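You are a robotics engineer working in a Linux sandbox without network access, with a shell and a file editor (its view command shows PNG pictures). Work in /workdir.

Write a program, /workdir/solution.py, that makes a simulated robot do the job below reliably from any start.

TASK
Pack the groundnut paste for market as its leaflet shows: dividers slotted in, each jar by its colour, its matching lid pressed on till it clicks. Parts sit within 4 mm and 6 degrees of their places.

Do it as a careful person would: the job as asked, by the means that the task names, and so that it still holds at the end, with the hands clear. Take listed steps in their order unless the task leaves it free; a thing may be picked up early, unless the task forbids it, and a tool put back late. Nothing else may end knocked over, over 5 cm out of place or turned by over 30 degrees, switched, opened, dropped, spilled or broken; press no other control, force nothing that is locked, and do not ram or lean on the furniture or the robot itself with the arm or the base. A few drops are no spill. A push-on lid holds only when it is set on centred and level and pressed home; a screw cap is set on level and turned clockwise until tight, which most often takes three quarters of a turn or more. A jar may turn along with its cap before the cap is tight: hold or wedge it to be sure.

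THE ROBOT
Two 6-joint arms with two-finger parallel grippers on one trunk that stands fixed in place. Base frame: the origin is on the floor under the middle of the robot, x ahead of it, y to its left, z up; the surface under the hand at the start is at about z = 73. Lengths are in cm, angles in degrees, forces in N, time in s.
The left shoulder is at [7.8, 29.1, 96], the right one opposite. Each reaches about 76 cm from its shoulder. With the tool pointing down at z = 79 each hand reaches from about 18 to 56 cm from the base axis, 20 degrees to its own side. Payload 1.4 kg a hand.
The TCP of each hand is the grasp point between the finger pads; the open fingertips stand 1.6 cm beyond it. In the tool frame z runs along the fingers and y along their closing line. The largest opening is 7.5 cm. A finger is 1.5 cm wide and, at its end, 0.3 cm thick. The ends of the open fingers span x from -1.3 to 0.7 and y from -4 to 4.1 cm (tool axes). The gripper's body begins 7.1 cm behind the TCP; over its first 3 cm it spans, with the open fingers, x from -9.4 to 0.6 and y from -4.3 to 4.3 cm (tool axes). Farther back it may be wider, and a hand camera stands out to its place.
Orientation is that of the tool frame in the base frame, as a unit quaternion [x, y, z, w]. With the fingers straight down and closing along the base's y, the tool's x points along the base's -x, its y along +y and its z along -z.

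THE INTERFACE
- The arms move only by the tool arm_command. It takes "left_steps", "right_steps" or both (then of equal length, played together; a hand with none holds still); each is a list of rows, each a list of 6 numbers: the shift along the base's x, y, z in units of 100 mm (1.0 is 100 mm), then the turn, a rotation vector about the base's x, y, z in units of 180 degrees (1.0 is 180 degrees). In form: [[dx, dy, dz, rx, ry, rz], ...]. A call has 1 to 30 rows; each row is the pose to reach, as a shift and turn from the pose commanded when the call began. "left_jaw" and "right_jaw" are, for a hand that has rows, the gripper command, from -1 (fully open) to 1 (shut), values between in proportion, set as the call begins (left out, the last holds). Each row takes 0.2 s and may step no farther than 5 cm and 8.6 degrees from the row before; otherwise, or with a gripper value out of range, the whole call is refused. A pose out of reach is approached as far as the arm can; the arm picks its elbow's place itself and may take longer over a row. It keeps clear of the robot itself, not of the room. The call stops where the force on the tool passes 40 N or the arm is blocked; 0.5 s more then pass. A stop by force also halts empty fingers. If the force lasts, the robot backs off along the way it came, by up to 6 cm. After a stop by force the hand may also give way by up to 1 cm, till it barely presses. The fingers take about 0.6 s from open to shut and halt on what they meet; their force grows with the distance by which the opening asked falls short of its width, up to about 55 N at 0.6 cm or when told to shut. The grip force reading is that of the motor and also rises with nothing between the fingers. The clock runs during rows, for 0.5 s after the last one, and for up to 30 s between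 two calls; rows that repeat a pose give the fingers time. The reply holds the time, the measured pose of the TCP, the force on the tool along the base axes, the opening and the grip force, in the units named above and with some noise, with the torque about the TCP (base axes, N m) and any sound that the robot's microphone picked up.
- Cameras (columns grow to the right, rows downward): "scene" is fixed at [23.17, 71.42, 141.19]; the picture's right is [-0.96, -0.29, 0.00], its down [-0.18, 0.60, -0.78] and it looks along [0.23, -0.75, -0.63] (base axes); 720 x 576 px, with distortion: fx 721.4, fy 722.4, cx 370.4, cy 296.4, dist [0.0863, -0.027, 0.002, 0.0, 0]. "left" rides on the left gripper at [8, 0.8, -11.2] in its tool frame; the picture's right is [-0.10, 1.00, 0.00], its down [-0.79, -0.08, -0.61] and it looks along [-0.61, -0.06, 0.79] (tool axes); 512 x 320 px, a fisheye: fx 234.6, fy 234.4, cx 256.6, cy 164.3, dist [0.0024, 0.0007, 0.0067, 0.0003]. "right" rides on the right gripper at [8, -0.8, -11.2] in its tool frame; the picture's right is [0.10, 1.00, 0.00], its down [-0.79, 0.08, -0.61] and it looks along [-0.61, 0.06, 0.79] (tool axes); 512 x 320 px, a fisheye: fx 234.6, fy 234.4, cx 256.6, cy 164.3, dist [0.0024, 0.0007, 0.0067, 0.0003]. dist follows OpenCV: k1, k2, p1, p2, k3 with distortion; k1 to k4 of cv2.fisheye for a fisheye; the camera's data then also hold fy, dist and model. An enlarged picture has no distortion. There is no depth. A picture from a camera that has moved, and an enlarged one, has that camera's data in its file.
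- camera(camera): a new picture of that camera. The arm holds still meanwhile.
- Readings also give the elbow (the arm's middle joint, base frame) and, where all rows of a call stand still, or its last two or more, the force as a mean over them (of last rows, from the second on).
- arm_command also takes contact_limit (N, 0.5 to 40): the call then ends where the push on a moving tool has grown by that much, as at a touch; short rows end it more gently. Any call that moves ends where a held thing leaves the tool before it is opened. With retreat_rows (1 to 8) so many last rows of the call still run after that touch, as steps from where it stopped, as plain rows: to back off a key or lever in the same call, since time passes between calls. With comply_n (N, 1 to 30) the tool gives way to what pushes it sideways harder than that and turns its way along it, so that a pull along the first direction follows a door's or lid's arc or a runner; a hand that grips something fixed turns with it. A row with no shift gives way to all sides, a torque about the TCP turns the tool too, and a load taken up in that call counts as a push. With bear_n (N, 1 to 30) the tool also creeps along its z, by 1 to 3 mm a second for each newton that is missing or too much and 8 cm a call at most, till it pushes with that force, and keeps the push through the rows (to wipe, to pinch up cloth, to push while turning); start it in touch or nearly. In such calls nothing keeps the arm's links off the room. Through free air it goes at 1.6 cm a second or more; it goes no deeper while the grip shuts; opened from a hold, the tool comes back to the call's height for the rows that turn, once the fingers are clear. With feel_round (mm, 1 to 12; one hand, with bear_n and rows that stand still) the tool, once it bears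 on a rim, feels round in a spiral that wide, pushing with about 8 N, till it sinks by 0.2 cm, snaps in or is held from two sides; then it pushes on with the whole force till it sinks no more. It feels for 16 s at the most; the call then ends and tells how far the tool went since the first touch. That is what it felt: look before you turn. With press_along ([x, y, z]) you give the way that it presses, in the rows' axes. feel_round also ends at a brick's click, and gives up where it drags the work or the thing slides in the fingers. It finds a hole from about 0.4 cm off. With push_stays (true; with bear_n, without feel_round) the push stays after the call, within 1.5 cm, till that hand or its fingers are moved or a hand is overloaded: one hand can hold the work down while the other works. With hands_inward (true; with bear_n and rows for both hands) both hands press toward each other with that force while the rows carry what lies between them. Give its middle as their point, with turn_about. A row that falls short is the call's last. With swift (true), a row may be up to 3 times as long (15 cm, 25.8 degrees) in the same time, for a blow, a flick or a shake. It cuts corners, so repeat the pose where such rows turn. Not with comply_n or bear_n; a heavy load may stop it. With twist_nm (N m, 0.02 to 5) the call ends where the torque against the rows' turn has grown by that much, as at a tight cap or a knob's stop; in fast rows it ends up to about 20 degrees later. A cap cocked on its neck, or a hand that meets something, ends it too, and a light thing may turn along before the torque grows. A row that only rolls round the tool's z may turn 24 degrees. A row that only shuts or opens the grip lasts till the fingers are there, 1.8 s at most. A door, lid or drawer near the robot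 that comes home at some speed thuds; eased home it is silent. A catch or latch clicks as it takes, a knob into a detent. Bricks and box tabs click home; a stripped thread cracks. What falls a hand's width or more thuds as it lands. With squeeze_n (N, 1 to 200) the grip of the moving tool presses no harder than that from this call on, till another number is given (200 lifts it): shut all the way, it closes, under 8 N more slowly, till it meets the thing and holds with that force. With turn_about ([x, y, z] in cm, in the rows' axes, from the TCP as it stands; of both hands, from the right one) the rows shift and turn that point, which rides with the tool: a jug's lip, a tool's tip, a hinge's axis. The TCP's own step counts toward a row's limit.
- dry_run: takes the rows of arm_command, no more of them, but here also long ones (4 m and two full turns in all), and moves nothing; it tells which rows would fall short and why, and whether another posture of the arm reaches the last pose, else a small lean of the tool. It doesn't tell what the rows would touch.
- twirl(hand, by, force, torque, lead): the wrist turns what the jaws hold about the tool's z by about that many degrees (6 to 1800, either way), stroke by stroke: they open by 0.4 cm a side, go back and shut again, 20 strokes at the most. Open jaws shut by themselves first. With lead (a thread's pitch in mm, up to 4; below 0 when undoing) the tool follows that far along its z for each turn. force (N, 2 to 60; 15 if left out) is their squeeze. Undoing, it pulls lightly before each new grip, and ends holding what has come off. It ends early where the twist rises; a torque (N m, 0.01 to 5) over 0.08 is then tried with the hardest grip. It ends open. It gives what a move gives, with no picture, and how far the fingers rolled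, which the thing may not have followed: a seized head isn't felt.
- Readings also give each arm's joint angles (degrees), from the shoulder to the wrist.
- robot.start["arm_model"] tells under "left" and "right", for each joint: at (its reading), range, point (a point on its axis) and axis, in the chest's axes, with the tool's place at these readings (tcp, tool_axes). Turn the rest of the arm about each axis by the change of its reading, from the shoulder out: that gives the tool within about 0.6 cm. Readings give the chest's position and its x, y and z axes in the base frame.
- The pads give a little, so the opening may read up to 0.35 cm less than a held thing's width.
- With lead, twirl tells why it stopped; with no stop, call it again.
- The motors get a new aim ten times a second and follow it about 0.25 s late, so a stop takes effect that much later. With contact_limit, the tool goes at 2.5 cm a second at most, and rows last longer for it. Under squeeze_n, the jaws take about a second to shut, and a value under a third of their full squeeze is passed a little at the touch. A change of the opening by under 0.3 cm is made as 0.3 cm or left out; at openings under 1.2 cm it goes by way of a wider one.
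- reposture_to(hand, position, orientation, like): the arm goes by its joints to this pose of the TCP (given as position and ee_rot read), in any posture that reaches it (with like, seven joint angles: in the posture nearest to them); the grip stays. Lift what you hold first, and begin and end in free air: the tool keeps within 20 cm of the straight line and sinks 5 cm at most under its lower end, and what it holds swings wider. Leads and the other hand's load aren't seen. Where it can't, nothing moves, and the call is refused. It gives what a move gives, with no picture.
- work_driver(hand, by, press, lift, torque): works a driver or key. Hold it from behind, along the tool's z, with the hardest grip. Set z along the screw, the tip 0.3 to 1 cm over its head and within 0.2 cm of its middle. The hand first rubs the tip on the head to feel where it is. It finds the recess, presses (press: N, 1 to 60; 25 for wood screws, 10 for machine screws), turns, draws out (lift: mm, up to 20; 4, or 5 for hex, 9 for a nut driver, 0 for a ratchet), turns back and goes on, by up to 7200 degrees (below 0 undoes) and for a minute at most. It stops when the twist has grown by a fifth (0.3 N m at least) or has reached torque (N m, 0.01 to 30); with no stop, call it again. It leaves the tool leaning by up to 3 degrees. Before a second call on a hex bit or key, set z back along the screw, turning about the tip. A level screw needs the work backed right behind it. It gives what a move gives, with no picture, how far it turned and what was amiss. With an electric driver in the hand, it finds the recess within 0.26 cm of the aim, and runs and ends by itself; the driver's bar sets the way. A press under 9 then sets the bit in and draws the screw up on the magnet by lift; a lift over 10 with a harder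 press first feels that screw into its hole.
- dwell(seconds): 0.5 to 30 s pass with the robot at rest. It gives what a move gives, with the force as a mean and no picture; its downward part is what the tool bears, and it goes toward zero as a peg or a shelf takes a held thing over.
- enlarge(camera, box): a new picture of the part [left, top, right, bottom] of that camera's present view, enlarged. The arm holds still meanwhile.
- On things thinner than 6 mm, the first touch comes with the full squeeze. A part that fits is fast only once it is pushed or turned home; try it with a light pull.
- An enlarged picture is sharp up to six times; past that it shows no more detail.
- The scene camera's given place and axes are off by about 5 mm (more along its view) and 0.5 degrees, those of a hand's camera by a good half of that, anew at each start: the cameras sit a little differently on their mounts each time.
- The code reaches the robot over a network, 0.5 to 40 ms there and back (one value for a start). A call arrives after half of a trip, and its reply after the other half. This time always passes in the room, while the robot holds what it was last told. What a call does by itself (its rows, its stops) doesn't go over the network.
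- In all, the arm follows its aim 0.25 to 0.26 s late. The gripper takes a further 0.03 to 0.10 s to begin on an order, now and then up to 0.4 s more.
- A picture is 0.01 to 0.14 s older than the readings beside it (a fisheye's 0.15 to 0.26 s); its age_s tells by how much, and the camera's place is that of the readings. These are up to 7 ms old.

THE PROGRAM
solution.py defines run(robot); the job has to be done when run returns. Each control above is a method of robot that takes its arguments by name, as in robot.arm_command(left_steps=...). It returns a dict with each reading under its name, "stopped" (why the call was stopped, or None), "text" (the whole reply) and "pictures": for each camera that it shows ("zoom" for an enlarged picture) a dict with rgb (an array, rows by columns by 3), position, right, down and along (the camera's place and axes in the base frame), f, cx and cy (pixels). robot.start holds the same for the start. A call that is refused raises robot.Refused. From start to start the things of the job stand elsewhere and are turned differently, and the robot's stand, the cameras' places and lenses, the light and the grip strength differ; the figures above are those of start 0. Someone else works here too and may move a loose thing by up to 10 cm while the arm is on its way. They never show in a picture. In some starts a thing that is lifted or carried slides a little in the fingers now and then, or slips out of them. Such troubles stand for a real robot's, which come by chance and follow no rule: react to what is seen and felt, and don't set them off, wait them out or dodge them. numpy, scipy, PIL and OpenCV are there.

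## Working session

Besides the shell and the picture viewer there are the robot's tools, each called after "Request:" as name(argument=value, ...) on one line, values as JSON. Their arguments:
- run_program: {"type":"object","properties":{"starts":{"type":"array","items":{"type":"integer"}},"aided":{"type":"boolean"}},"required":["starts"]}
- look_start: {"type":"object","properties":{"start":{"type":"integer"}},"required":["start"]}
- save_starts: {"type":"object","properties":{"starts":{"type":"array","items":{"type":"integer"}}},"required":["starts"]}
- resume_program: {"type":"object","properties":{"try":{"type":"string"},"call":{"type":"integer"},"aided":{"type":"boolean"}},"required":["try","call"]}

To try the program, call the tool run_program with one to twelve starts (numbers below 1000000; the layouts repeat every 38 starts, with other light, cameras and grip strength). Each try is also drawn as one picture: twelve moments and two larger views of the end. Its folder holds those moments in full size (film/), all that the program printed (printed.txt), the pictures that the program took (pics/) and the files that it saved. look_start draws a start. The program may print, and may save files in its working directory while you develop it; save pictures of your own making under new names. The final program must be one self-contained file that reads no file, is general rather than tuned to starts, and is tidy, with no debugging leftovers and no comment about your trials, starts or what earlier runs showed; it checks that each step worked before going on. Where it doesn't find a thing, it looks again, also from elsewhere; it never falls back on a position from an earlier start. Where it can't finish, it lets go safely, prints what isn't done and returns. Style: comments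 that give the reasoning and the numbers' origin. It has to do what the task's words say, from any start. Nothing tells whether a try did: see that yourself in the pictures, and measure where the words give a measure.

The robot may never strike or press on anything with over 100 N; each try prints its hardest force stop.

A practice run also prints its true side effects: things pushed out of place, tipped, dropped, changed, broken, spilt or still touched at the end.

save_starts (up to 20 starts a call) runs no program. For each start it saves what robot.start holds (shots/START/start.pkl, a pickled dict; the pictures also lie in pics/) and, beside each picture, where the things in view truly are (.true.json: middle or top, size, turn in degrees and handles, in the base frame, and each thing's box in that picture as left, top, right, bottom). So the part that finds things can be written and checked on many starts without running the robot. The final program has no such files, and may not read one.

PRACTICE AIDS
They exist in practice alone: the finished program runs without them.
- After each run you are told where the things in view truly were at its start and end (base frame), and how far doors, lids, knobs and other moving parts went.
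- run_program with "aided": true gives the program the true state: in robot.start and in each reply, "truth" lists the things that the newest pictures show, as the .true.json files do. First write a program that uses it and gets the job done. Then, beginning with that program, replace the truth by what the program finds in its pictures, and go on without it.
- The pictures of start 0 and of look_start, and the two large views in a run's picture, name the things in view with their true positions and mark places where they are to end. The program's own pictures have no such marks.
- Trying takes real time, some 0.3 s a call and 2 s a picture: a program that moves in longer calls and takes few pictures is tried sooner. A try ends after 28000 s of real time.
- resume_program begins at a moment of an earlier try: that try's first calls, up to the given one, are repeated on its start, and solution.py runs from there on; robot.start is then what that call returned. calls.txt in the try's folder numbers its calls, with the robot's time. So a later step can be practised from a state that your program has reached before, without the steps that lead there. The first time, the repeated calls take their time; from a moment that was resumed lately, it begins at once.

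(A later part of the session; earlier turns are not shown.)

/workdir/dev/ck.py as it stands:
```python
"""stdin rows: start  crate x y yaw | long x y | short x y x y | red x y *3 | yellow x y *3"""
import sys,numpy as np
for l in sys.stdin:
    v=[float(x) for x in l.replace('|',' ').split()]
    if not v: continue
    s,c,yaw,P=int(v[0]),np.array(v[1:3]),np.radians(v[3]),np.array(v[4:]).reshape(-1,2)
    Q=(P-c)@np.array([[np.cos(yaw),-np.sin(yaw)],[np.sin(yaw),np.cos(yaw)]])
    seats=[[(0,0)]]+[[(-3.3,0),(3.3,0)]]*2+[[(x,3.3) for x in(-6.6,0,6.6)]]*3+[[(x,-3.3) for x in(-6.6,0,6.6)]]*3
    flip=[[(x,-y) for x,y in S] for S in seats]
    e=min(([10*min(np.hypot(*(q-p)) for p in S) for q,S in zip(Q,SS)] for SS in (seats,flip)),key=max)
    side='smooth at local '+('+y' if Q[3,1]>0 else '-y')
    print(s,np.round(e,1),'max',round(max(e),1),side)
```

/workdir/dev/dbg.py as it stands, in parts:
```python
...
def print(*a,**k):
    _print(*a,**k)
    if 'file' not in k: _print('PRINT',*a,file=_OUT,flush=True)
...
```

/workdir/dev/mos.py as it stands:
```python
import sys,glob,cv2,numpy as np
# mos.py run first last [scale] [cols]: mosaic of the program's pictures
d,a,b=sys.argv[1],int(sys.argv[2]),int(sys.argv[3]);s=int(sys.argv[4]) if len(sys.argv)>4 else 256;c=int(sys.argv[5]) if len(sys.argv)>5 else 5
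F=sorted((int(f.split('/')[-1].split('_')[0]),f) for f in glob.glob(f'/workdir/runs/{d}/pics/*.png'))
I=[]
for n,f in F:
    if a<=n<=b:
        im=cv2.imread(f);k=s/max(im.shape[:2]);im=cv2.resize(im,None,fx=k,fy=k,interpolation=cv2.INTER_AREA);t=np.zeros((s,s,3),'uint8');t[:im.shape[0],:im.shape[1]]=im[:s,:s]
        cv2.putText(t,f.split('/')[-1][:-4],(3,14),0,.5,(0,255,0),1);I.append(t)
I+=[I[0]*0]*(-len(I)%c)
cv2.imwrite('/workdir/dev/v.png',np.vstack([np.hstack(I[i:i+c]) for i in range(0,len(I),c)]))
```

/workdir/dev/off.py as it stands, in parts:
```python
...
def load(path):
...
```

Request:
run_program(starts=[389,390,392,393,394,395,396,397,398,543,554,804])

```text
start 389: the program ran to its end; ended at 1961 s after 953 calls; force stops 0; side effects: none; picture: runs/074_start389/film.png
truly, at the start (base frame, cm): market crate middle [56.5, 1.5, 75.3], turned -90.0 degrees; long divider middle [44.3, 1.4, 75.6], turned -86.0 degrees; short divider middle [35.9, 0.8, 75.6], turned -86.0 degrees; short divider middle [40.1, 1.1, 75.6], turned -86.0 degrees; smooth paste jar middle [68.1, 17.9, 76.1], turned -35.0 degrees; smooth paste jar middle [55.2, 27.7, 76.1], turned 171.0 degrees; smooth paste jar middle [42.0, 16.6, 76.1], turned 13.0 degrees; crunchy paste jar middle [74.2, 27.3, 76.1], turned -178.0 degrees; crunchy paste jar middle [50.3, 17.7, 76.1], turned -100.0 degrees; crunchy paste jar middle [41.7, 26.3, 76.1], turned -51.0 degrees; jar lid middle [74.8, -29.2, 73.8], turned 162.0 degrees; jar lid middle [55.5, -15.8, 73.8], turned 27.0 degrees; jar lid middle [41.4, -22.5, 73.8], turned 1.0 degrees; jar lid middle [64.9, -16.6, 73.8], turned -7.0 degrees; jar lid middle [65.0, -26.8, 73.8], turned 32.0 degrees; jar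 lid middle [36.4, -13.5, 73.8], turned 9.0 degrees
truly, at the end (base frame, cm): market crate middle [53.3, 0.7, 75.3], turned -97.0 degrees; long divider middle [53.4, 0.7, 75.6], turned -97.0 degrees; short divider middle [53.8, 4.0, 75.6], turned -7.0 degrees; short divider middle [52.9, -2.7, 75.6], turned 173.0 degrees; smooth paste jar middle [49.1, -5.5, 76.9], turned -86.0 degrees; smooth paste jar middle [50.1, 1.2, 76.9], turned 130.0 degrees; smooth paste jar middle [50.9, 7.6, 76.9], turned -12.0 degrees; crunchy paste jar middle [55.9, -6.3, 76.9], turned 134.0 degrees; crunchy paste jar middle [56.6, 0.3, 76.9], turned -149.0 degrees; crunchy paste jar middle [57.4, 6.7, 76.9], turned -112.0 degrees; jar lid middle [50.9, 7.6, 79.6], turned 172.0 degrees; jar lid middle [50.1, 1.2, 79.6], turned 39.0 degrees; jar lid middle [49.1, -5.5, 79.6], turned 21.0 degrees; jar lid middle [56.6, 0.3, 79.6], turned 13.0 degrees; jar lid middle [55.9, -6.3, 79.6], turned 57.0 degrees; jar lid middle [57.4, 6.7, 79.6], turned 22.0 degrees
The crate is packed.

start 390: the program ran to its end; ended at 2087 s after 1067 calls; force stops 0; side effects: none; picture: runs/074_start390/film.png
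truly, at the start (base frame, cm): market crate middle [49.6, 5.0, 75.3], turned -92.0 degrees; long divider middle [38.0, 7.1, 75.6], turned -85.0 degrees; short divider middle [29.6, 6.4, 75.6], turned -85.0 degrees; short divider middle [33.8, 6.7, 75.6], turned -85.0 degrees; smooth paste jar middle [62.3, 22.0, 76.1], turned -110.0 degrees; smooth paste jar middle [54.2, 31.8, 76.1], turned -79.0 degrees; smooth paste jar middle [38.7, 23.4, 76.1], turned 3.0 degrees; crunchy paste jar middle [62.9, 31.5, 76.1], turned 50.0 degrees; crunchy paste jar middle [53.5, 22.8, 76.1], turned -75.0 degrees; crunchy paste jar middle [30.1, 24.6, 76.1], turned -44.0 degrees; jar lid middle [70.8, -19.0, 73.8], turned 98.0 degrees; jar lid middle [48.6, -11.5, 73.8], turned 6.0 degrees; jar lid middle [32.3, -17.4, 73.8], turned 98.0 degrees; jar lid middle [57.6, -12.1, 73.8], turned 159.0 degrees; jar lid middle [50.6, -22.1, 73.8], turned -30.0 degrees; jar lid middle [33.7, -7.6, 73.8], turned 5.0 degrees
truly, at the end (base frame, cm): market crate middle [47.4, 6.1, 75.3], turned -95.0 degrees; long divider middle [47.4, 6.2, 75.6], turned -95.0 degrees; short divider middle [47.7, 9.5, 75.6], turned -5.0 degrees; short divider middle [47.1, 2.9, 75.6], turned -5.0 degrees; smooth paste jar middle [44.8, 12.9, 76.9], turned -150.0 degrees; smooth paste jar middle [43.6, -0.1, 76.9], turned -128.0 degrees; smooth paste jar middle [44.2, 6.5, 76.9], turned -26.0 degrees; crunchy paste jar middle [50.1, -0.8, 76.9], turned -2.0 degrees; crunchy paste jar middle [50.7, 6.0, 76.9], turned -106.0 degrees; crunchy paste jar middle [51.3, 12.5, 76.9], turned -40.0 degrees; jar lid middle [44.2, 6.5, 79.6], turned 153.0 degrees; jar lid middle [43.6, -0.1, 79.6], turned -19.0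 degrees; jar lid middle [44.8, 12.9, 79.6], turned 127.0 degrees; jar lid middle [50.1, -0.8, 79.6], turned 147.0 degrees; jar lid middle [50.7, 6.0, 79.6], turned 79.0 degrees; jar lid middle [51.3, 12.5, 79.6], turned 15.0 degrees
Trouble: the red lid does not reach its place.
The crate is packed.

start 392: the program ran to its end; ended at 1890 s after 975 calls; force stops 1, the hardest at 40 N; side effects: none; picture: runs/074_start392/film.png
truly, at the start (base frame, cm): market crate middle [51.5, 11.2, 75.3], turned -89.0 degrees; long divider middle [36.2, 8.5, 75.6], turned -93.0 degrees; short divider middle [27.8, 8.8, 75.6], turned -93.0 degrees; short divider middle [32.0, 8.6, 75.6], turned -93.0 degrees; smooth paste jar middle [60.8, 29.6, 76.1], turned -168.0 degrees; smooth paste jar middle [49.8, 36.2, 76.1], turned -82.0 degrees; smooth paste jar middle [38.0, 28.5, 76.1], turned -88.0 degrees; crunchy paste jar middle [61.4, 39.0, 76.1], turned 52.0 degrees; crunchy paste jar middle [49.7, 27.6, 76.1], turned -84.0 degrees; crunchy paste jar middle [41.5, 37.1, 76.1], turned -62.0 degrees; jar lid middle [64.0, -15.4, 73.8], turned -3.0 degrees; jar lid middle [43.6, -8.3, 73.8], turned -6.0 degrees; jar lid middle [35.1, -19.6, 73.8], turned 72.0 degrees; jar lid middle [63.9, -6.8, 73.8], turned -44.0 degrees; jar lid middle [46.8, -18.9, 73.8], turned -60.0 degrees; jar lid middle [35.2, -7.8, 73.8], turned -109.0 degrees
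truly, at the end (base frame, cm): market crate middle [49.4, 11.5, 75.3], turned -89.0 degrees; long divider middle [49.5, 11.5, 75.6], turned -89.0 degrees; short divider middle [49.5, 8.2, 75.6], turned 1.0 degrees; short divider middle [49.4, 14.7, 75.6], turned 1.0 degrees; smooth paste jar middle [46.1, 17.9, 76.9], turned 153.0 degrees; smooth paste jar middle [46.4, 4.8, 76.9], turned -122.0 degrees; smooth paste jar middle [46.2, 11.3, 76.9], turned -135.0 degrees; crunchy paste jar middle [53.0, 4.9, 76.9], turned 0.0 degrees; crunchy paste jar middle [52.5, 18.1, 76.9], turned -123.0 degrees; crunchy paste jar middle [52.6, 11.5, 76.9], turned -88.0 degrees; jar lid middle [46.1, 17.9, 79.6], turned 47.0 degrees; jar lid middle [46.2, 11.3, 79.6], turned 13.0 degrees; jar lid middle [46.4, 4.8, 79.6], turned 113.0 degrees; jar lid middle [52.5, 18.1, 79.6], turned -22.0 degrees; jar lid middle [53.0, 4.9, 79.6], turned 87.0 degrees; jar lid middle [52.6, 11.5, 79.6], turned -98.0 degrees
Trouble: the red jar needs another hold.
Trouble: the left arm was stopped: stopped in row 6 (left hand): the held thing left the tool; the commanded pose is now the measured one.
Trouble: the right arm was stopped: stopped in row 7 (right hand): the force on the tool passed its limit at 40 N (the readings are from after the stop); the commanded pose is now the measured one.
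Trouble: the red lid has turned in the fingers.
Trouble: the left arm was stopped: stopped in row 7 (left hand): the held thing left the tool; the commanded pose is now the measured one.
The crate is packed.

start 393: the program ran to its end; ended at 1704 s after 851 calls; force stops 0; side effects: none; picture: runs/074_start393/film.png
truly, at the start (base frame, cm): market crate middle [55.5, 6.7, 75.3], turned -87.0 degrees; long divider middle [41.9, 5.9, 75.6], turned -98.0 degrees; short divider middle [33.6, 7.0, 75.6], turned -98.0 degrees; short divider middle [37.7, 6.5, 75.6], turned -98.0 degrees; smooth paste jar middle [70.3, 8.2, 76.1], turned 66.0 degrees; smooth paste jar middle [67.2, 23.8, 76.1], turned 35.0 degrees; smooth paste jar middle [37.7, 21.8, 76.1], turned -55.0 degrees; crunchy paste jar middle [68.5, 33.0, 76.1], turned 133.0 degrees; crunchy paste jar middle [50.3, 23.1, 76.1], turned -89.0 degrees; crunchy paste jar middle [47.3, 31.7, 76.1], turned 77.0 degrees; jar lid middle [72.5, -25.9, 73.8], turned -154.0 degrees; jar lid middle [55.7, -14.4, 73.8], turned 20.0 degrees; jar lid middle [42.5, -20.2, 73.8], turned 12.0 degrees; jar lid middle [70.0, -7.4, 73.8], turned -32.0 degrees; jar lid middle [59.3, -24.9, 73.8], turned -95.0 degrees; jar lid middle [45.5, -12.2, 73.8], turned -81.0 degrees
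truly, at the end (base frame, cm): market crate middle [53.7, 7.2, 75.3], turned -89.0 degrees; long divider middle [53.6, 7.2, 75.6], turned -89.0 degrees; short divider middle [53.7, 3.9, 75.6], turned 1.0 degrees; short divider middle [53.5, 10.5, 75.6], turned 1.0 degrees; smooth paste jar middle [50.7, 0.5, 76.9], turned 38.0 degrees; smooth paste jar middle [50.3, 13.7, 76.9], turned -4.0 degrees; smooth paste jar middle [50.5, 7.1, 76.9], turned -67.0 degrees; crunchy paste jar middle [57.2, 0.6, 76.9], turned 88.0 degrees; crunchy paste jar middle [57.0, 13.9, 76.9], turned -124.0 degrees; crunchy paste jar middle [57.2, 7.3, 76.9], turned 29.0 degrees; jar lid middle [50.3, 13.7, 79.6], turned -96.0 degrees; jar lid middle [50.7, 0.5, 79.6], turned 17.0 degrees; jar lid middle [50.5, 7.1, 79.6], turned 42.0 degrees; jar lid middle [57.0, 13.9, 79.6], turned 32.0 degrees; jar lid middle [57.2, 0.6, 79.6], turned -70.0 degrees; jar lid middle [57.2, 7.3, 79.6], turned -68.0 degrees
Trouble: the red lid needs another hold.
The crate is packed.

start 394: the program ran to its end; ended at 1681 s after 848 calls; force stops 0; side effects: none; picture: runs/074_start394/film.png
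truly, at the start (base frame, cm): market crate middle [48.9, 12.5, 75.3], turned -89.0 degrees; long divider middle [33.0, 11.1, 75.6], turned -60.0 degrees; short divider middle [25.7, 7.0, 75.6], turned -60.0 degrees; short divider middle [29.3, 9.0, 75.6], turned -60.0 degrees; smooth paste jar middle [53.5, 28.3, 76.1], turned -110.0 degrees; smooth paste jar middle [43.6, 37.9, 76.1], turned 19.0 degrees; smooth paste jar middle [32.8, 29.8, 76.1], turned -137.0 degrees; crunchy paste jar middle [53.2, 37.3, 76.1], turned 28.0 degrees; crunchy paste jar middle [45.3, 29.0, 76.1], turned -86.0 degrees; crunchy paste jar middle [28.7, 40.7, 76.1], turned -117.0 degrees; jar lid middle [58.7, -16.8, 73.8], turned 150.0 degrees; jar lid middle [48.2, -7.3, 73.8], turned -103.0 degrees; jar lid middle [24.7, -5.8, 73.8], turned -5.0 degrees; jar lid middle [59.2, -5.8, 73.8], turned -31.0 degrees; jar lid middle [35.6, -15.8, 73.8], turned -88.0 degrees; jar lid middle [34.9, -7.7, 73.8], turned -101.0 degrees
truly, at the end (base frame, cm): market crate middle [47.3, 13.2, 75.3], turned -89.0 degrees; long divider middle [47.4, 13.2, 75.6], turned -89.0 degrees; short divider middle [47.3, 16.5, 75.6], turned 1.0 degrees; short divider middle [47.4, 9.9, 75.6], turned 1.0 degrees; smooth paste jar middle [44.0, 19.6, 76.9], turned -144.0 degrees; smooth paste jar middle [44.0, 13.1, 76.9], turned -26.0 degrees; smooth paste jar middle [44.0, 6.4, 76.9], turned -179.0 degrees; crunchy paste jar middle [50.9, 6.6, 76.9], turned -10.0 degrees; crunchy paste jar middle [50.7, 13.3, 76.9], turned -104.0 degrees; crunchy paste jar middle [50.5, 19.9, 76.9], turned 113.0 degrees; jar lid middle [44.0, 6.4, 79.6], turned -171.0 degrees; jar lid middle [44.0, 13.1, 79.6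], turned -95.0 degrees; jar lid middle [44.0, 19.6, 79.6], turned 73.0 degrees; jar lid middle [50.7, 13.3, 79.6], turned 4.0 degrees; jar lid middle [50.9, 6.6, 79.6], turned -27.0 degrees; jar lid middle [50.5, 19.9, 79.6], turned -81.0 degrees
Trouble: the fingers closed to 0.0 cm on the yellow jar.
The crate is packed.

start 395: the program ran to its end; ended at 2279 s after 1120 calls; force stops 0; side effects: none; picture: runs/074_start395/film.png
truly, at the start (base frame, cm): market crate middle [61.0, -0.6, 75.3], turned 174.0 degrees; long divider middle [41.5, 2.0, 75.6], turned -75.0 degrees; short divider middle [33.4, -0.2, 75.6], turned -75.0 degrees; short divider middle [37.5, 0.9, 75.6], turned -75.0 degrees; smooth paste jar middle [63.2, 16.4, 76.1], turned -128.0 degrees; smooth paste jar middle [53.9, 26.9, 76.1], turned -80.0 degrees; smooth paste jar middle [42.0, 18.5, 76.1], turned -86.0 degrees; crunchy paste jar middle [67.0, 28.1, 76.1], turned -33.0 degrees; crunchy paste jar middle [54.3, 16.0, 76.1], turned -101.0 degrees; crunchy paste jar middle [40.4, 27.0, 76.1], turned -73.0 degrees; jar lid middle [71.4, -28.6, 73.8], turned -129.0 degrees; jar lid middle [54.4, -20.0, 73.8], turned 23.0 degrees; jar lid middle [40.3, -25.1, 73.8], turned 40.0 degrees; jar lid middle [63.3, -19.9, 73.8], turned 12.0 degrees; jar lid middle [54.4, -29.8, 73.8], turned 14.0 degrees; jar lid middle [43.9, -12.6, 73.8], turned -3.0 degrees
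truly, at the end (base frame, cm): market crate middle [57.8, -1.3, 75.3], turned 151.0 degrees; long divider middle [57.8, -1.3, 75.6], turned -29.0 degrees; short divider middle [60.7, -2.9, 75.6], turned -119.0 degrees; short divider middle [55.0, 0.3, 75.6], turned -119.0 degrees; smooth paste jar middle [59.6, 1.6, 76.9], turned -143.0 degrees; smooth paste jar middle [65.2, -1.6, 76.9], turned -175.0 degrees; smooth paste jar middle [53.7, 4.7, 76.9], turned -58.0 degrees; crunchy paste jar middle [61.8, -7.5, 76.9], turned -94.0 degrees; crunchy paste jar middle [50.3, -0.8, 76.9], turned -155.0 degrees; crunchy paste jar middle [56.2, -4.1, 76.9], turned -131.0 degrees; jar lid middle [65.2, -1.6, 79.6], turned -102.0 degrees; jar lid middle [59.6, 1.6, 79.6], turned 67.0 degrees; jar lid middle [53.7, 4.7, 79.6], turned 71.0 degrees; jar lid middle [56.2, -4.1, 79.6], turned 32.0 degrees; jar lid middle [61.8, -7.5, 79.6], turned 128.0 degrees; jar lid middle [50.3, -0.8, 79.6], turned -3.0 degrees
The crate is packed.

start 396: the program ran to its end; ended at 1635 s after 833 calls; force stops 0; side effects: none; picture: runs/074_start396/film.png
truly, at the start (base frame, cm): market crate middle [47.9, -9.3, 75.3], turned -97.0 degrees; long divider middle [33.2, -9.6, 75.6], turned -84.0 degrees; short divider middle [24.8, -10.5, 75.6], turned -84.0 degrees; short divider middle [29.0, -10.0, 75.6], turned -84.0 degrees; smooth paste jar middle [56.6, 8.8, 76.1], turned -31.0 degrees; smooth paste jar middle [44.1, 15.4, 76.1], turned -178.0 degrees; smooth paste jar middle [31.0, 6.7, 76.1], turned -53.0 degrees; crunchy paste jar middle [55.7, 20.2, 76.1], turned -110.0 degrees; crunchy paste jar middle [48.2, 6.8, 76.1], turned -94.0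 degrees; crunchy paste jar middle [29.5, 16.0, 76.1], turned -68.0 degrees; jar lid middle [61.8, -36.5, 73.8], turned -18.0 degrees; jar lid middle [44.6, -25.8, 73.8], turned -5.0 degrees; jar lid middle [30.9, -34.1, 73.8], turned -131.0 degrees; jar lid middle [56.3, -27.4, 73.8], turned 11.0 degrees; jar lid middle [51.1, -35.3, 73.8], turned -7.0 degrees; jar lid middle [33.6, -25.3, 73.8], turned 3.0 degrees
truly, at the end (base frame, cm): market crate middle [44.9, -8.0, 75.3], turned -100.0 degrees; long divider middle [45.0, -8.0, 75.6], turned -100.0 degrees; short divider middle [44.3, -11.3, 75.6], turned 170.0 degrees; short divider middle [45.5, -4.7, 75.6], turned -10.0 degrees; smooth paste jar middle [40.7, -14.0, 76.9], turned -61.0 degrees; smooth paste jar middle [41.7, -7.2, 76.9], turned 154.0 degrees; smooth paste jar middle [43.0, -0.8, 76.9], turned -68.0 degrees; crunchy paste jar middle [49.4, -2.0, 76.9], turned -175.0 degrees; crunchy paste jar middle [48.3, -8.4, 76.9], turned -106.0 degrees; crunchy paste jar middle [46.9, -15.0, 76.9], turned -110.0 degrees; jar lid middle [43.0, -0.8, 79.6], turned -17.0 degrees; jar lid middle [40.7, -14.0, 79.6], turned -7.0 degrees; jar lid middle [41.7, -7.2, 79.6], turned -175.0 degrees; jar lid middle [49.4, -2.0, 79.6], turned 43.0 degrees; jar lid middle [46.9, -15.0, 79.6], turned 11.0 degrees; jar lid middle [48.3, -8.4, 79.6], turned 21.0 degrees
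The crate is packed.

start 397: the program ran to its end; ended at 1575 s after 789 calls; force stops 0; side effects: none; picture: runs/074_start397/film.png
truly, at the start (base frame, cm): market crate middle [46.5, -8.5, 75.3], turned -90.0 degrees; long divider middle [31.2, -6.4, 75.6], turned -62.0 degrees; short divider middle [23.8, -10.4, 75.6], turned -62.0 degrees; short divider middle [27.5, -8.4, 75.6], turned -62.0 degrees; smooth paste jar middle [60.0, 0.9, 76.1], turned 127.0 degrees; smooth paste jar middle [50.9, 19.6, 76.1], turned -75.0 degrees; smooth paste jar middle [34.4, 6.9, 76.1], turned -87.0 degrees; crunchy paste jar middle [58.5, 9.8, 76.1], turned -176.0 degrees; crunchy paste jar middle [48.8, 8.0, 76.1], turned -82.0 degrees; crunchy paste jar middle [24.8, 11.1, 76.1], turned -73.0 degrees; jar lid middle [56.2, -39.0, 73.8], turned -136.0 degrees; jar lid middle [41.6, -24.7, 73.8], turned -94.0 degrees; jar lid middle [29.1, -37.6, 73.8], turned 28.0 degrees; jar lid middle [58.1, -29.3, 73.8], turned 166.0 degrees; jar lid middle [41.1, -37.9, 73.8], turned -31.0 degrees; jar lid middle [27.2, -24.1, 73.8], turned 67.0 degrees
truly, at the end (base frame, cm): market crate middle [44.3, -8.6, 75.3], turned -88.0 degrees; long divider middle [44.4, -8.6, 75.6], turned -88.0 degrees; short divider middle [44.2, -5.3, 75.6], turned -178.0 degrees; short divider middle [44.5, -12.0, 75.6], turned -178.0 degrees; smooth paste jar middle [41.3, -15.4, 76.9], turned 150.0 degrees; smooth paste jar middle [40.7, -2.1, 76.9], turned -118.0 degrees; smooth paste jar middle [41.0, -8.9, 76.9], turned -115.0 degrees; crunchy paste jar middle [47.6, -8.7, 76.9], turned 165.0 degrees; crunchy paste jar middle [47.4, -1.9, 76.9], turned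 -99.0 degrees; crunchy paste jar middle [48.0, -15.0, 76.9], turned -60.0 degrees; jar lid middle [41.3, -15.4, 79.6], turned -115.0 degrees; jar lid middle [41.0, -8.9, 79.6], turned -80.0 degrees; jar lid middle [40.7, -2.1, 79.6], turned 116.0 degrees; jar lid middle [48.0, -15.0, 79.6], turned -157.0 degrees; jar lid middle [47.6, -8.7, 79.6], turned 1.0 degrees; jar lid middle [47.4, -1.9, 79.6], turned 99.0 degrees
The crate is packed.

start 398: the program ran to its end; ended at 2214 s after 1126 calls; force stops 0; side effects: none; picture: runs/074_start398/film.png
truly, at the start (base frame, cm): market crate middle [54.6, 6.5, 75.3], turned -90.0 degrees; long divider middle [42.0, 1.2, 75.6], turned -71.0 degrees; short divider middle [34.1, -1.5, 75.6], turned -71.0 degrees; short divider middle [38.0, -0.2, 75.6], turned -71.0 degrees; smooth paste jar middle [68.3, 9.6, 76.1], turned 159.0 degrees; smooth paste jar middle [54.5, 31.9, 76.1], turned -85.0 degrees; smooth paste jar middle [38.3, 20.9, 76.1], turned -137.0 degrees; crunchy paste jar middle [63.5, 25.6, 76.1], turned -39.0 degrees; crunchy paste jar middle [50.9, 23.3, 76.1], turned -96.0 degrees; crunchy paste jar middle [39.4, 31.2, 76.1], turned 168.0 degrees; jar lid middle [74.8, -23.7, 73.8], turned 113.0 degrees; jar lid middle [68.5, -2.3, 73.8], turned -179.0 degrees; jar lid middle [38.1, -24.4, 73.8], turned -109.0 degrees; jar lid middle [61.7, -12.2, 73.8], turned -149.0 degrees; jar lid middle [58.9, -21.0, 73.8], turned -161.0 degrees; jar lid middle [40.6, -15.7, 73.8], turned 75.0 degrees
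truly, at the end (base frame, cm): market crate middle [51.6, 7.6, 75.3], turned -90.0 degrees; long divider middle [51.5, 7.6, 75.6], turned -90.0 degrees; short divider middle [51.5, 4.3, 75.6], turned 0.0 degrees; short divider middle [51.6, 10.9, 75.6], turned 0.0 degrees; smooth paste jar middle [48.3, 1.0, 76.9], turned 175.0 degrees; smooth paste jar middle [48.4, 7.5, 76.9], turned -120.0 degrees; smooth paste jar middle [48.3, 14.4, 76.9], turned -163.0 degrees; crunchy paste jar middle [54.9, 0.9, 76.9], turned -102.0 degrees; crunchy paste jar middle [55.0, 14.1, 76.9], turned -136.0 degrees; crunchy paste jar middle [54.9, 7.5, 76.9], turned 103.0 degrees; jar lid middle [48.4, 7.5, 79.6], turned 149.0 degrees; jar lid middle [48.3, 14.4, 79.6], turned -139.0 degrees; jar lid middle [48.3, 1.0, 79.6], turned -104.0 degrees; jar lid middle [54.9, 0.9, 79.6], turned -154.0 degrees; jar lid middle [55.0, 14.1, 79.6], turned -137.0 degrees; jar lid middle [54.9, 7.5, 79.6], turned 70.0 degrees
Trouble: the yellow lid needs another hold.
Trouble: the yellow jar needs another hold.
Trouble: the yellow lid needs another hold.
Trouble: the crate is not where it was.
The crate is packed.

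start 543: the program ran to its end; ended at 2089 s after 1071 calls; force stops 0; side effects: none; picture: runs/074_start543/film.png
truly, at the start (base frame, cm): market crate middle [50.4, 2.1, 75.3], turned 1.0 degrees; long divider middle [31.3, 14.6, 75.6], turned -84.0 degrees; short divider middle [23.0, 13.7, 75.6], turned -84.0 degrees; short divider middle [27.2, 14.1, 75.6], turned -84.0 degrees; smooth paste jar middle [60.6, 15.8, 76.1], turned 70.0 degrees; smooth paste jar middle [43.8, 31.1, 76.1], turned -75.0 degrees; smooth paste jar middle [39.8, 18.7, 76.1], turned 27.0 degrees; crunchy paste jar middle [63.2, 28.1, 76.1], turned 171.0 degrees; crunchy paste jar middle [54.4, 26.1, 76.1], turned 110.0 degrees; crunchy paste jar middle [33.0, 29.8, 76.1], turned 63.0 degrees; jar lid middle [59.9, -23.6, 73.8], turned 120.0 degrees; jar lid middle [34.7, -0.8, 73.8], turned -2.0 degrees; jar lid middle [26.5, -16.1, 73.8], turned 31.0 degrees; jar lid middle [54.2, -12.2, 73.8], turned 54.0 degrees; jar lid middle [38.2, -22.1, 73.8], turned -128.0 degrees; jar lid middle [22.8, -0.7, 73.8], turned -4.0 degrees
truly, at the end (base frame, cm): market crate middle [48.1, 3.4, 75.3], turned -2.0 degrees; long divider middle [48.1, 3.4, 75.6], turned -2.0 degrees; short divider middle [44.9, 3.5, 75.6], turned -92.0 degrees; short divider middle [51.5, 3.3, 75.6], turned -92.0 degrees; smooth paste jar middle [54.6, -0.2, 76.9], turned 29.0 degrees; smooth paste jar middle [48.1, 0.1, 76.9], turned -124.0 degrees; smooth paste jar middle [41.6, 0.2, 76.9], turned 7.0 degrees; crunchy paste jar middle [54.8, 6.5, 76.9], turned 118.0 degrees; crunchy paste jar middle [41.6, 6.9, 76.9], turned 65.0 degrees; crunchy paste jar middle [48.4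, 6.7, 76.9], turned 10.0 degrees; jar lid middle [48.1, 0.1, 79.7], turned 130.0 degrees; jar lid middle [54.6, -0.2, 79.6], turned -58.0 degrees; jar lid middle [41.6, 0.2, 79.6], turned 67.0 degrees; jar lid middle [48.4, 6.7, 79.6], turned 74.0 degrees; jar lid middle [41.6, 6.9, 79.6], turned -34.0 degrees; jar lid middle [54.8, 6.5, 79.6], turned -5.0 degrees
Trouble: the yellow lid has turned in the fingers.
The crate is packed.

start 554: the program ran to its end; ended at 1797 s after 889 calls; force stops 0; side effects: none; picture: runs/074_start554/film.png
truly, at the start (base frame, cm): market crate middle [41.5, -3.5, 75.3], turned -90.0 degrees; long divider middle [26.8, -3.1, 75.6], turned -95.0 degrees; short divider middle [18.4, -2.5, 75.6], turned -95.0 degrees; short divider middle [22.6, -2.8, 75.6], turned -95.0 degrees; smooth paste jar middle [52.3, 13.4, 76.1], turned 12.0 degrees; smooth paste jar middle [41.8, 21.0, 76.1], turned -92.0 degrees; smooth paste jar middle [28.4, 14.3, 76.1], turned -180.0 degrees; crunchy paste jar middle [54.8, 21.4, 76.1], turned -102.0 degrees; crunchy paste jar middle [41.4, 13.6, 76.1], turned -94.0 degrees; crunchy paste jar middle [20.6, 10.8, 76.1], turned -115.0 degrees; jar lid middle [52.7, -26.1, 73.8], turned -122.0 degrees; jar lid middle [42.9, -20.0, 73.8], turned -25.0 degrees; jar lid middle [20.9, -29.0, 73.8], turned 84.0 degrees; jar lid middle [55.8, -5.1, 73.8], turned 108.0 degrees; jar lid middle [35.8, -30.4, 73.8], turned 48.0 degrees; jar lid middle [25.3, -19.3, 73.8], turned -10.0 degrees
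truly, at the end (base frame, cm): market crate middle [40.6, -3.6, 75.3], turned -90.0 degrees; long divider middle [40.5, -3.6, 75.6], turned -90.0 degrees; short divider middle [40.6, -0.3, 75.6], turned 180.0 degrees; short divider middle [40.6, -6.9, 75.6], turned 180.0 degrees; smooth paste jar middle [37.3, -3.6, 76.9], turned -11.0 degrees; smooth paste jar middle [37.2, -10.0, 76.9], turned -130.0 degrees; smooth paste jar middle [37.4, 2.9, 76.9], turned 161.0 degrees; crunchy paste jar middle [43.8, -3.6, 76.9], turned -146.0 degrees; crunchy paste jar middle [44.0, 3.0, 76.9], turned -102.0 degrees; crunchy paste jar middle [43.9, -10.3, 76.9], turned -73.0 degrees; jar lid middle [37.4, 2.9, 79.6], turned -99.0 degrees; jar lid middle [37.2, -10.0, 79.6], turned -6.0 degrees; jar lid middle [37.3, -3.6, 79.6], turned -144.0 degrees; jar lid middle [43.8, -3.6, 79.6], turned 86.0 degrees; jar lid middle [43.9, -10.3, 79.6], turned 106.0 degrees; jar lid middle [44.0, 3.0, 79.6], turned 34.0 degrees
The crate is packed.

start 804: the program ran to its end; ended at 1954 s after 1017 calls; force stops 0; side effects: none; picture: runs/074_start804/film.png
truly, at the start (base frame, cm): market crate middle [39.7, 12.0, 75.3], turned -87.0 degrees; long divider middle [26.0, 10.4, 75.6], turned -80.0 degrees; short divider middle [17.7, 9.0, 75.6], turned -80.0 degrees; short divider middle [21.8, 9.7, 75.6], turned -80.0 degrees; smooth paste jar middle [55.0, 14.1, 76.1], turned 172.0 degrees; smooth paste jar middle [40.6, 35.7, 76.1], turned -85.0 degrees; smooth paste jar middle [26.2, 25.5, 76.1], turned -31.0 degrees; crunchy paste jar middle [54.4, 24.5, 76.1], turned 58.0 degrees; crunchy paste jar middle [40.6, 27.8, 76.1], turned -83.0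 degrees; crunchy paste jar middle [26.7, 34.5, 76.1], turned -77.0 degrees; jar lid middle [52.2, -14.8, 73.8], turned -61.0 degrees; jar lid middle [36.3, -3.9, 73.8], turned -91.0 degrees; jar lid middle [32.0, -14.1, 73.8], turned 92.0 degrees; jar lid middle [55.5, -4.7, 73.8], turned -154.0 degrees; jar lid middle [40.1, -11.4, 73.8], turned -6.0 degrees; jar lid middle [26.1, -5.9, 73.8], turned -85.0 degrees
truly, at the end (base frame, cm): market crate middle [38.4, 12.7, 75.3], turned -86.0 degrees; long divider middle [38.4, 12.7, 75.6], turned -86.0 degrees; short divider middle [38.6, 9.4, 75.6], turned -176.0 degrees; short divider middle [38.1, 16.0, 75.6], turned 4.0 degrees; smooth paste jar middle [35.6, 5.8, 76.9], turned 148.0 degrees; smooth paste jar middle [34.6, 19.0, 76.9], turned -122.0 degrees; smooth paste jar middle [35.0, 12.5, 76.9], turned -3.0 degrees; crunchy paste jar middle [41.7, 12.8, 76.9], turned 41.0 degrees; crunchy paste jar middle [42.1, 6.4, 76.9], turned -110.0 degrees; crunchy paste jar middle [41.2, 19.5, 76.9], turned 156.0 degrees; jar lid middle [35.6, 5.8, 79.6], turned -97.0 degrees; jar lid middle [35.0, 12.5, 79.6], turned -85.0 degrees; jar lid middle [34.6, 19.0, 79.6], turned 159.0 degrees; jar lid middle [41.7, 12.8, 79.6], turned -129.0 degrees; jar lid middle [41.2, 19.5, 79.6], turned 24.0 degrees; jar lid middle [42.1, 6.4, 79.6], turned -37.0 degrees
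The crate is packed.
```

```bash
cd /workdir/dev; cat > d074.txt <<'E'
389 53.3 0.7 -97 53.4 0.7 53.8 4.0 52.9 -2.7 49.1 -5.5 50.1 1.2 50.9 7.6 55.9 -6.3 56.6 0.3 57.4 6.7
390 47.4 6.1 -95 47.4 6.2 47.7 9.5 47.1 2.9 44.8 12.9 43.6 -0.1 44.2 6.5 50.1 -0.8 50.7 6.0 51.3 12.5
392 49.4 11.5 -89 49.5 11.5 49.5 8.2 49.4 14.7 46.1 17.9 46.4 4.8 46.2 11.3 53.0 4.9 52.5 18.1 52.6 11.5
393 53.7 7.2 -89 53.6 7.2 53.7 3.9 53.5 10.5 50.7 0.5 50.3 13.7 50.5 7.1 57.2 0.6 57.0 13.9 57.2 7.3
394 47.3 13.2 -89 47.4 13.2 47.3 16.5 47.4 9.9 44.0 19.6 44.0 13.1 44.0 6.4 50.9 6.6 50.7 13.3 50.5 19.9
395 57.8 -1.3 151 57.8 -1.3 60.7 -2.9 55.0 0.3 59.6 1.6 65.2 -1.6 53.7 4.7 61.8 -7.5 50.3 -0.8 56.2 -4.1
396 44.9 -8.0 -100 45.0 -8.0 44.3 -11.3 45.5 -4.7 40.7 -14.0 41.7 -7.2 43.0 -0.8 49.4 -2.0 48.3 -8.4 46.9 -15.0
397 44.3 -8.6 -88 44.4 -8.6 44.2 -5.3 44.5 -12.0 41.3 -15.4 40.7 -2.1 41.0 -8.9 47.6 -8.7 47.4 -1.9 48.0 -15.0
398 51.6 7.6 -90 51.5 7.6 51.5 4.3 51.6 10.9 48.3 1.0 48.4 7.5 48.3 14.4 54.9 0.9 55.0 14.1 54.9 7.5
543 48.1 3.4 -2 48.1 3.4 44.9 3.5 51.5 3.3 54.6 -0.2 48.1 0.1 41.6 0.2 54.8 6.5 41.6 6.9 48.4 6.7
554 40.6 -3.6 -90 40.5 -3.6 40.6 -0.3 40.6 -6.9 37.3 -3.6 37.2 -10.0 37.4 2.9 43.8 -3.6 44.0 3.0 43.9 -10.3
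804 38.4 12.7 -86 38.4 12.7 38.6 9.4 38.1 16.0 35.6 5.8 34.6 19.0 35.0 12.5 41.7 12.8 42.1 6.4 41.2 19.5
E
python3 ck.py < d074.txt
python3 - <<'E'
import numpy as np
S={389:(56.5,1.5,-90),390:(49.6,5,-92),392:(51.5,11.2,-89),393:(55.5,6.7,-87),394:(48.9,12.5,-89),395:(61,-.6,174),396:(47.9,-9.3,-97),397:(46.5,-8.5,-90),398:(54.6,6.5,-90),543:(50.4,2.1,1),554:(41.5,-3.5,-90),804:(39.7,12,-87)}
print([(int(v[0]),round(float(np.hypot(v[1]-S[int(v[0])][0],v[2]-S[int(v[0])][1])),1),v[3]-S[int(v[0])][2]) for v in ([float(x) for x in l.split()] for l in open('/workdir/dev/d074.txt'))])
E
grep -v "arm_command$\|enlarge$\|camera$" /workdir/runs/074_start392/calls.txt | head; md5sum ../solution.py /workdir/runs/074_start392/solution.py
```

```text
389 [1.  1.  1.2 1.3 1.2 0.9 1.4 0.2 1.5] max 1.5 smooth at local -y
390 [1.  1.1 0.9 1.3 1.1 1.4 0.4 1.9 1.2] max 1.9 smooth at local -y
392 [1.  0.4 1.1 1.8 1.9 1.7 1.9 1.  1.1] max 1.9 smooth at local -y
393 [1.  0.6 1.4 1.9 0.4 1.1 1.  1.2 2. ] max 2.0 smooth at local -y
394 [1.  0.6 0.4 1.8 0.4 1.8 1.9 1.1 0.5] max 1.9 smooth at local -y
395 [0.  0.1 0.9 2.  0.3 1.1 2.1 2.3 0.9] max 2.3 smooth at local -y
396 [1.  0.6 0.6 2.1 2.3 2.4 1.3 2.3 1.3] max 2.4 smooth at local -y
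397 [1.  0.2 1.3 1.1 0.7 1.8 2.2 0.3 1.9] max 2.2 smooth at local -y
398 [1.  1.  0.  0.  1.4 2.  1.  1.4 1. ] max 2.0 smooth at local -y
543 [0.  1.  1.  0.7 1.2 2.5 0.3 0.3 1.8] max 2.5 smooth at local -y
554 [1.  0.  0.  0.  2.2 1.4 1.  1.  1. ] max 2.2 smooth at local -y
804 [0.  0.3 0.7 0.9 0.7 1.1 1.3 0.8 0.3] max 1.3 smooth at local -y
[(389, 3.3, -7.0), (390, 2.5, -3.0), (392, 2.1, 0.0), (393, 1.9, -2.0), (394, 1.7, 0.0), (395, 3.3, -23.0), (396, 3.3, -3.0), (397, 2.2, 2.0), (398, 3.2, 0.0), (543, 2.6, -3.0), (554, 0.9, 0.0), (804, 1.5, 1.0)]
4cf0f1c700e892977d17563cf55fc954  ../solution.py
4cf0f1c700e892977d17563cf55fc954  /workdir/runs/074_start392/solution.py
```

View /workdir/runs/074_start392/film.png

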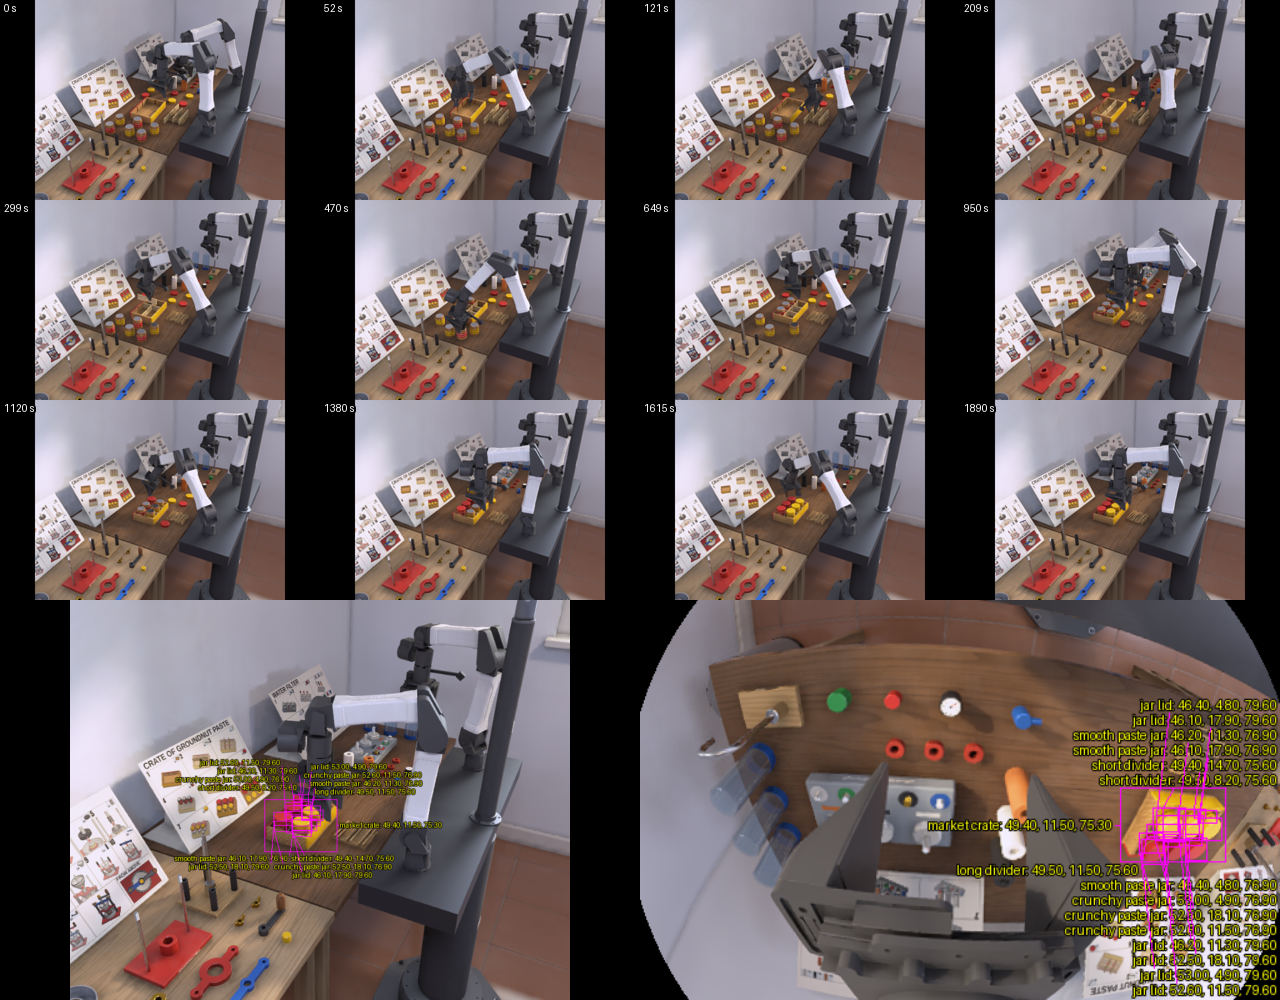

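```bash
cd /workdir/dev; python3 - <<'E'
import glob,json,numpy as np
d='/workdir/runs/074_start392'
C=[l.split() for l in open(d+'/calls.txt')]
F=sorted((int(f.split('/')[-1].split('_')[0]),f) for f in glob.glob(d+'/pics/*.json'))
pc=[c for c in C if c[3] in('enlarge','camera')]
print(len(F),len(pc),F[:4],json.load(open(F[-1][1])).keys())
off=len(F)-len(pc)
for (n,f),c in zip(F[off:],pc):
    if 820<float(c[1])<1090:
        j=json.load(open(f));print(n,c[0],c[1],f.split('_')[-1][:-5],np.round(j['position'],0),end=' | ')
E
```

```text
266 263 [(0, '/workdir/runs/074_start392/pics/000_left.json'), (0, '/workdir/runs/074_start392/pics/000_right.json'), (0, '/workdir/runs/074_start392/pics/000_scene.json'), (7, '/workdir/runs/074_start392/pics/007_zoom.json')] dict_keys(['position', 'right', 'down', 'along', 'f', 'cx', 'cy', 'age_s'])
467 421 822.1 zoom [39. 20. 93.] | 470 424 830.0 zoom [39. 20. 91.] | 473 427 837.5 zoom [39. 20. 88.] | 477 431 842.8 zoom [39. 20. 92.] | 481 435 849.2 zoom [47. 25. 99.] | 486 439 855.8 zoom [37. 18. 99.] | 490 443 862.2 zoom [37.  6. 99.] | 495 448 885.2 zoom [ 53. -13.  85.] | 498 451 890.3 zoom [ 52. -13.  80.] | 501 454 896.6 zoom [ 52. -13.  78.] | 506 458 903.7 zoom [ 52. -13.  80.] | 510 462 911.4 zoom [30.  6. 82.] | 518 470 933.1 zoom [ 35. -21.  87.] | 528 479 951.4 zoom [43. -7. 87.] | 531 482 956.5 zoom [42. -7. 82.] | 534 485 962.8 zoom [42. -7. 80.] | 538 489 972.5 zoom [42. -7. 80.] | 542 493 979.6 zoom [42. -7. 83.] | 546 497 987.3 zoom [44. -4. 94.] | 550 501 993.5 zoom [44. -4. 91.] | 553 504 999.8 zoom [44. -4. 89.] | 557 507 1007.4 zoom [45. -3. 88.] | 562 512 1014.7 zoom [43. -4. 88.] | 566 516 1019.7 zoom [43. -4. 88.] | 570 520 1024.7 zoom [ 40. -16.  80.] | 579 529 1052.5 zoom [42.  0. 87.] | 582 532 1057.5 zoom [43.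  0. 83.] | 586 535 1063.6 zoom [43.  0. 81.] | 590 539 1070.7 zoom [43.  0. 83.] | 593 542 1074.9 zoom [40.  2. 92.] | 596 545 1080.2 zoom [41.  3. 92.] | 599 548 1086.5 zoom [40.  3. 89.] | 
```

```bash
cd /workdir/dev; sed -n '460,472p' /workdir/runs/074_start392/calls.txt | tr '\n' ';'; python3 mos.py 074_start392 495 546 300 5; sed -n '/^def glide/,/^    def ease/p;/    def glide/,/    def ease/p' src/40_arm.py
```

```text
460 910.7 s arm_command;461 911.4 s arm_command;462 911.4 s enlarge;463 915.5 s arm_command;464 919.7 s arm_command;465 921.0 s arm_command;466 923.7 s arm_command;467 931.7 s arm_command;468 932.4 s arm_command;469 933.1 s arm_command;470 933.1 s enlarge;471 935.3 s arm_command;472 936.6 s arm_command;    def glide(self, poses, pace=2.5, **options):
        """A plain move, which friction leaves up to 1 cm off."""
        path = self.rows(poses, pace)
        self.play(path + path[-1:], **options)
        self.unsure += 0.7

    def ease(self, goal, pace=0.4, fade=18, free=True, **options):
```

View /workdir/dev/v.png

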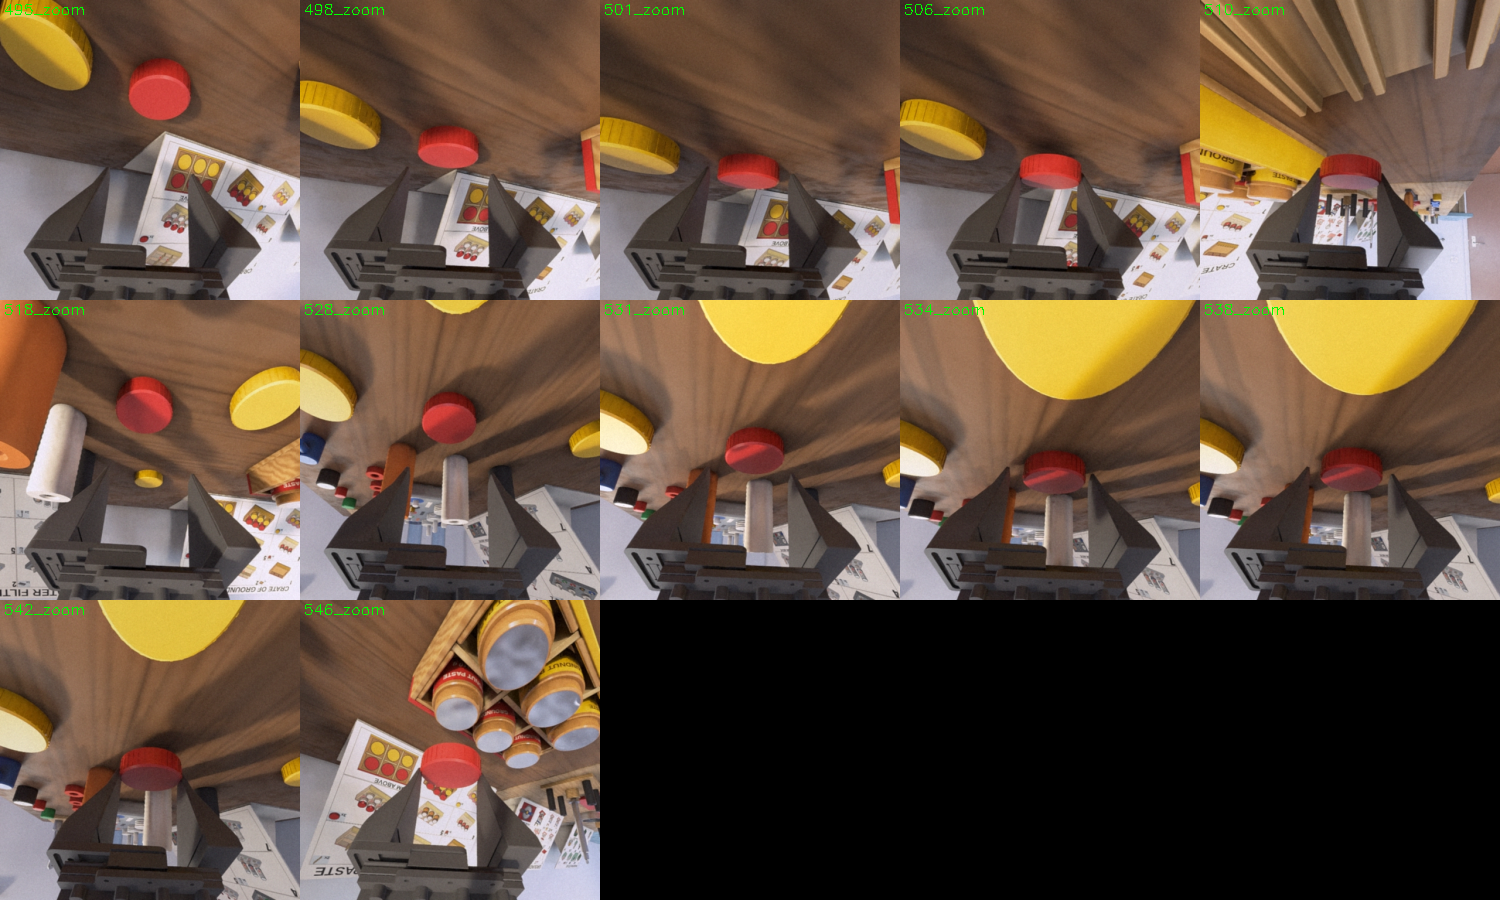

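```bash
cd /workdir/dev; python3 - <<'E'
import cv2,numpy as np
d='/workdir/runs/074_start392/pics/'
I=[cv2.imread(d+f'{n}_zoom.png') for n in (518,528)]
print([i.shape for i in I]);cv2.imwrite('v.png',np.hstack(I))
E
grep -n "zone" src/*.py | cut -c1-200
```

```text
[(512, 512, 3), (512, 512, 3)]
src/50_world.py:52:        self.zone = np.zeros((0, 2))    # where the job's things stood at first
src/60_plan.py:79:    sides = np.r_[bench.zone[:, 1], y]
src/60_plan.py:176:    points, fence = GROUND[::4, ::4].reshape(-1, 3), ConvexHull(bench.zone).equations
src/70_survey.py:269:    bench.zone = np.array([thing.T[:2, 3] for thing in bench.things if thing.kind != "leaflet"])
```

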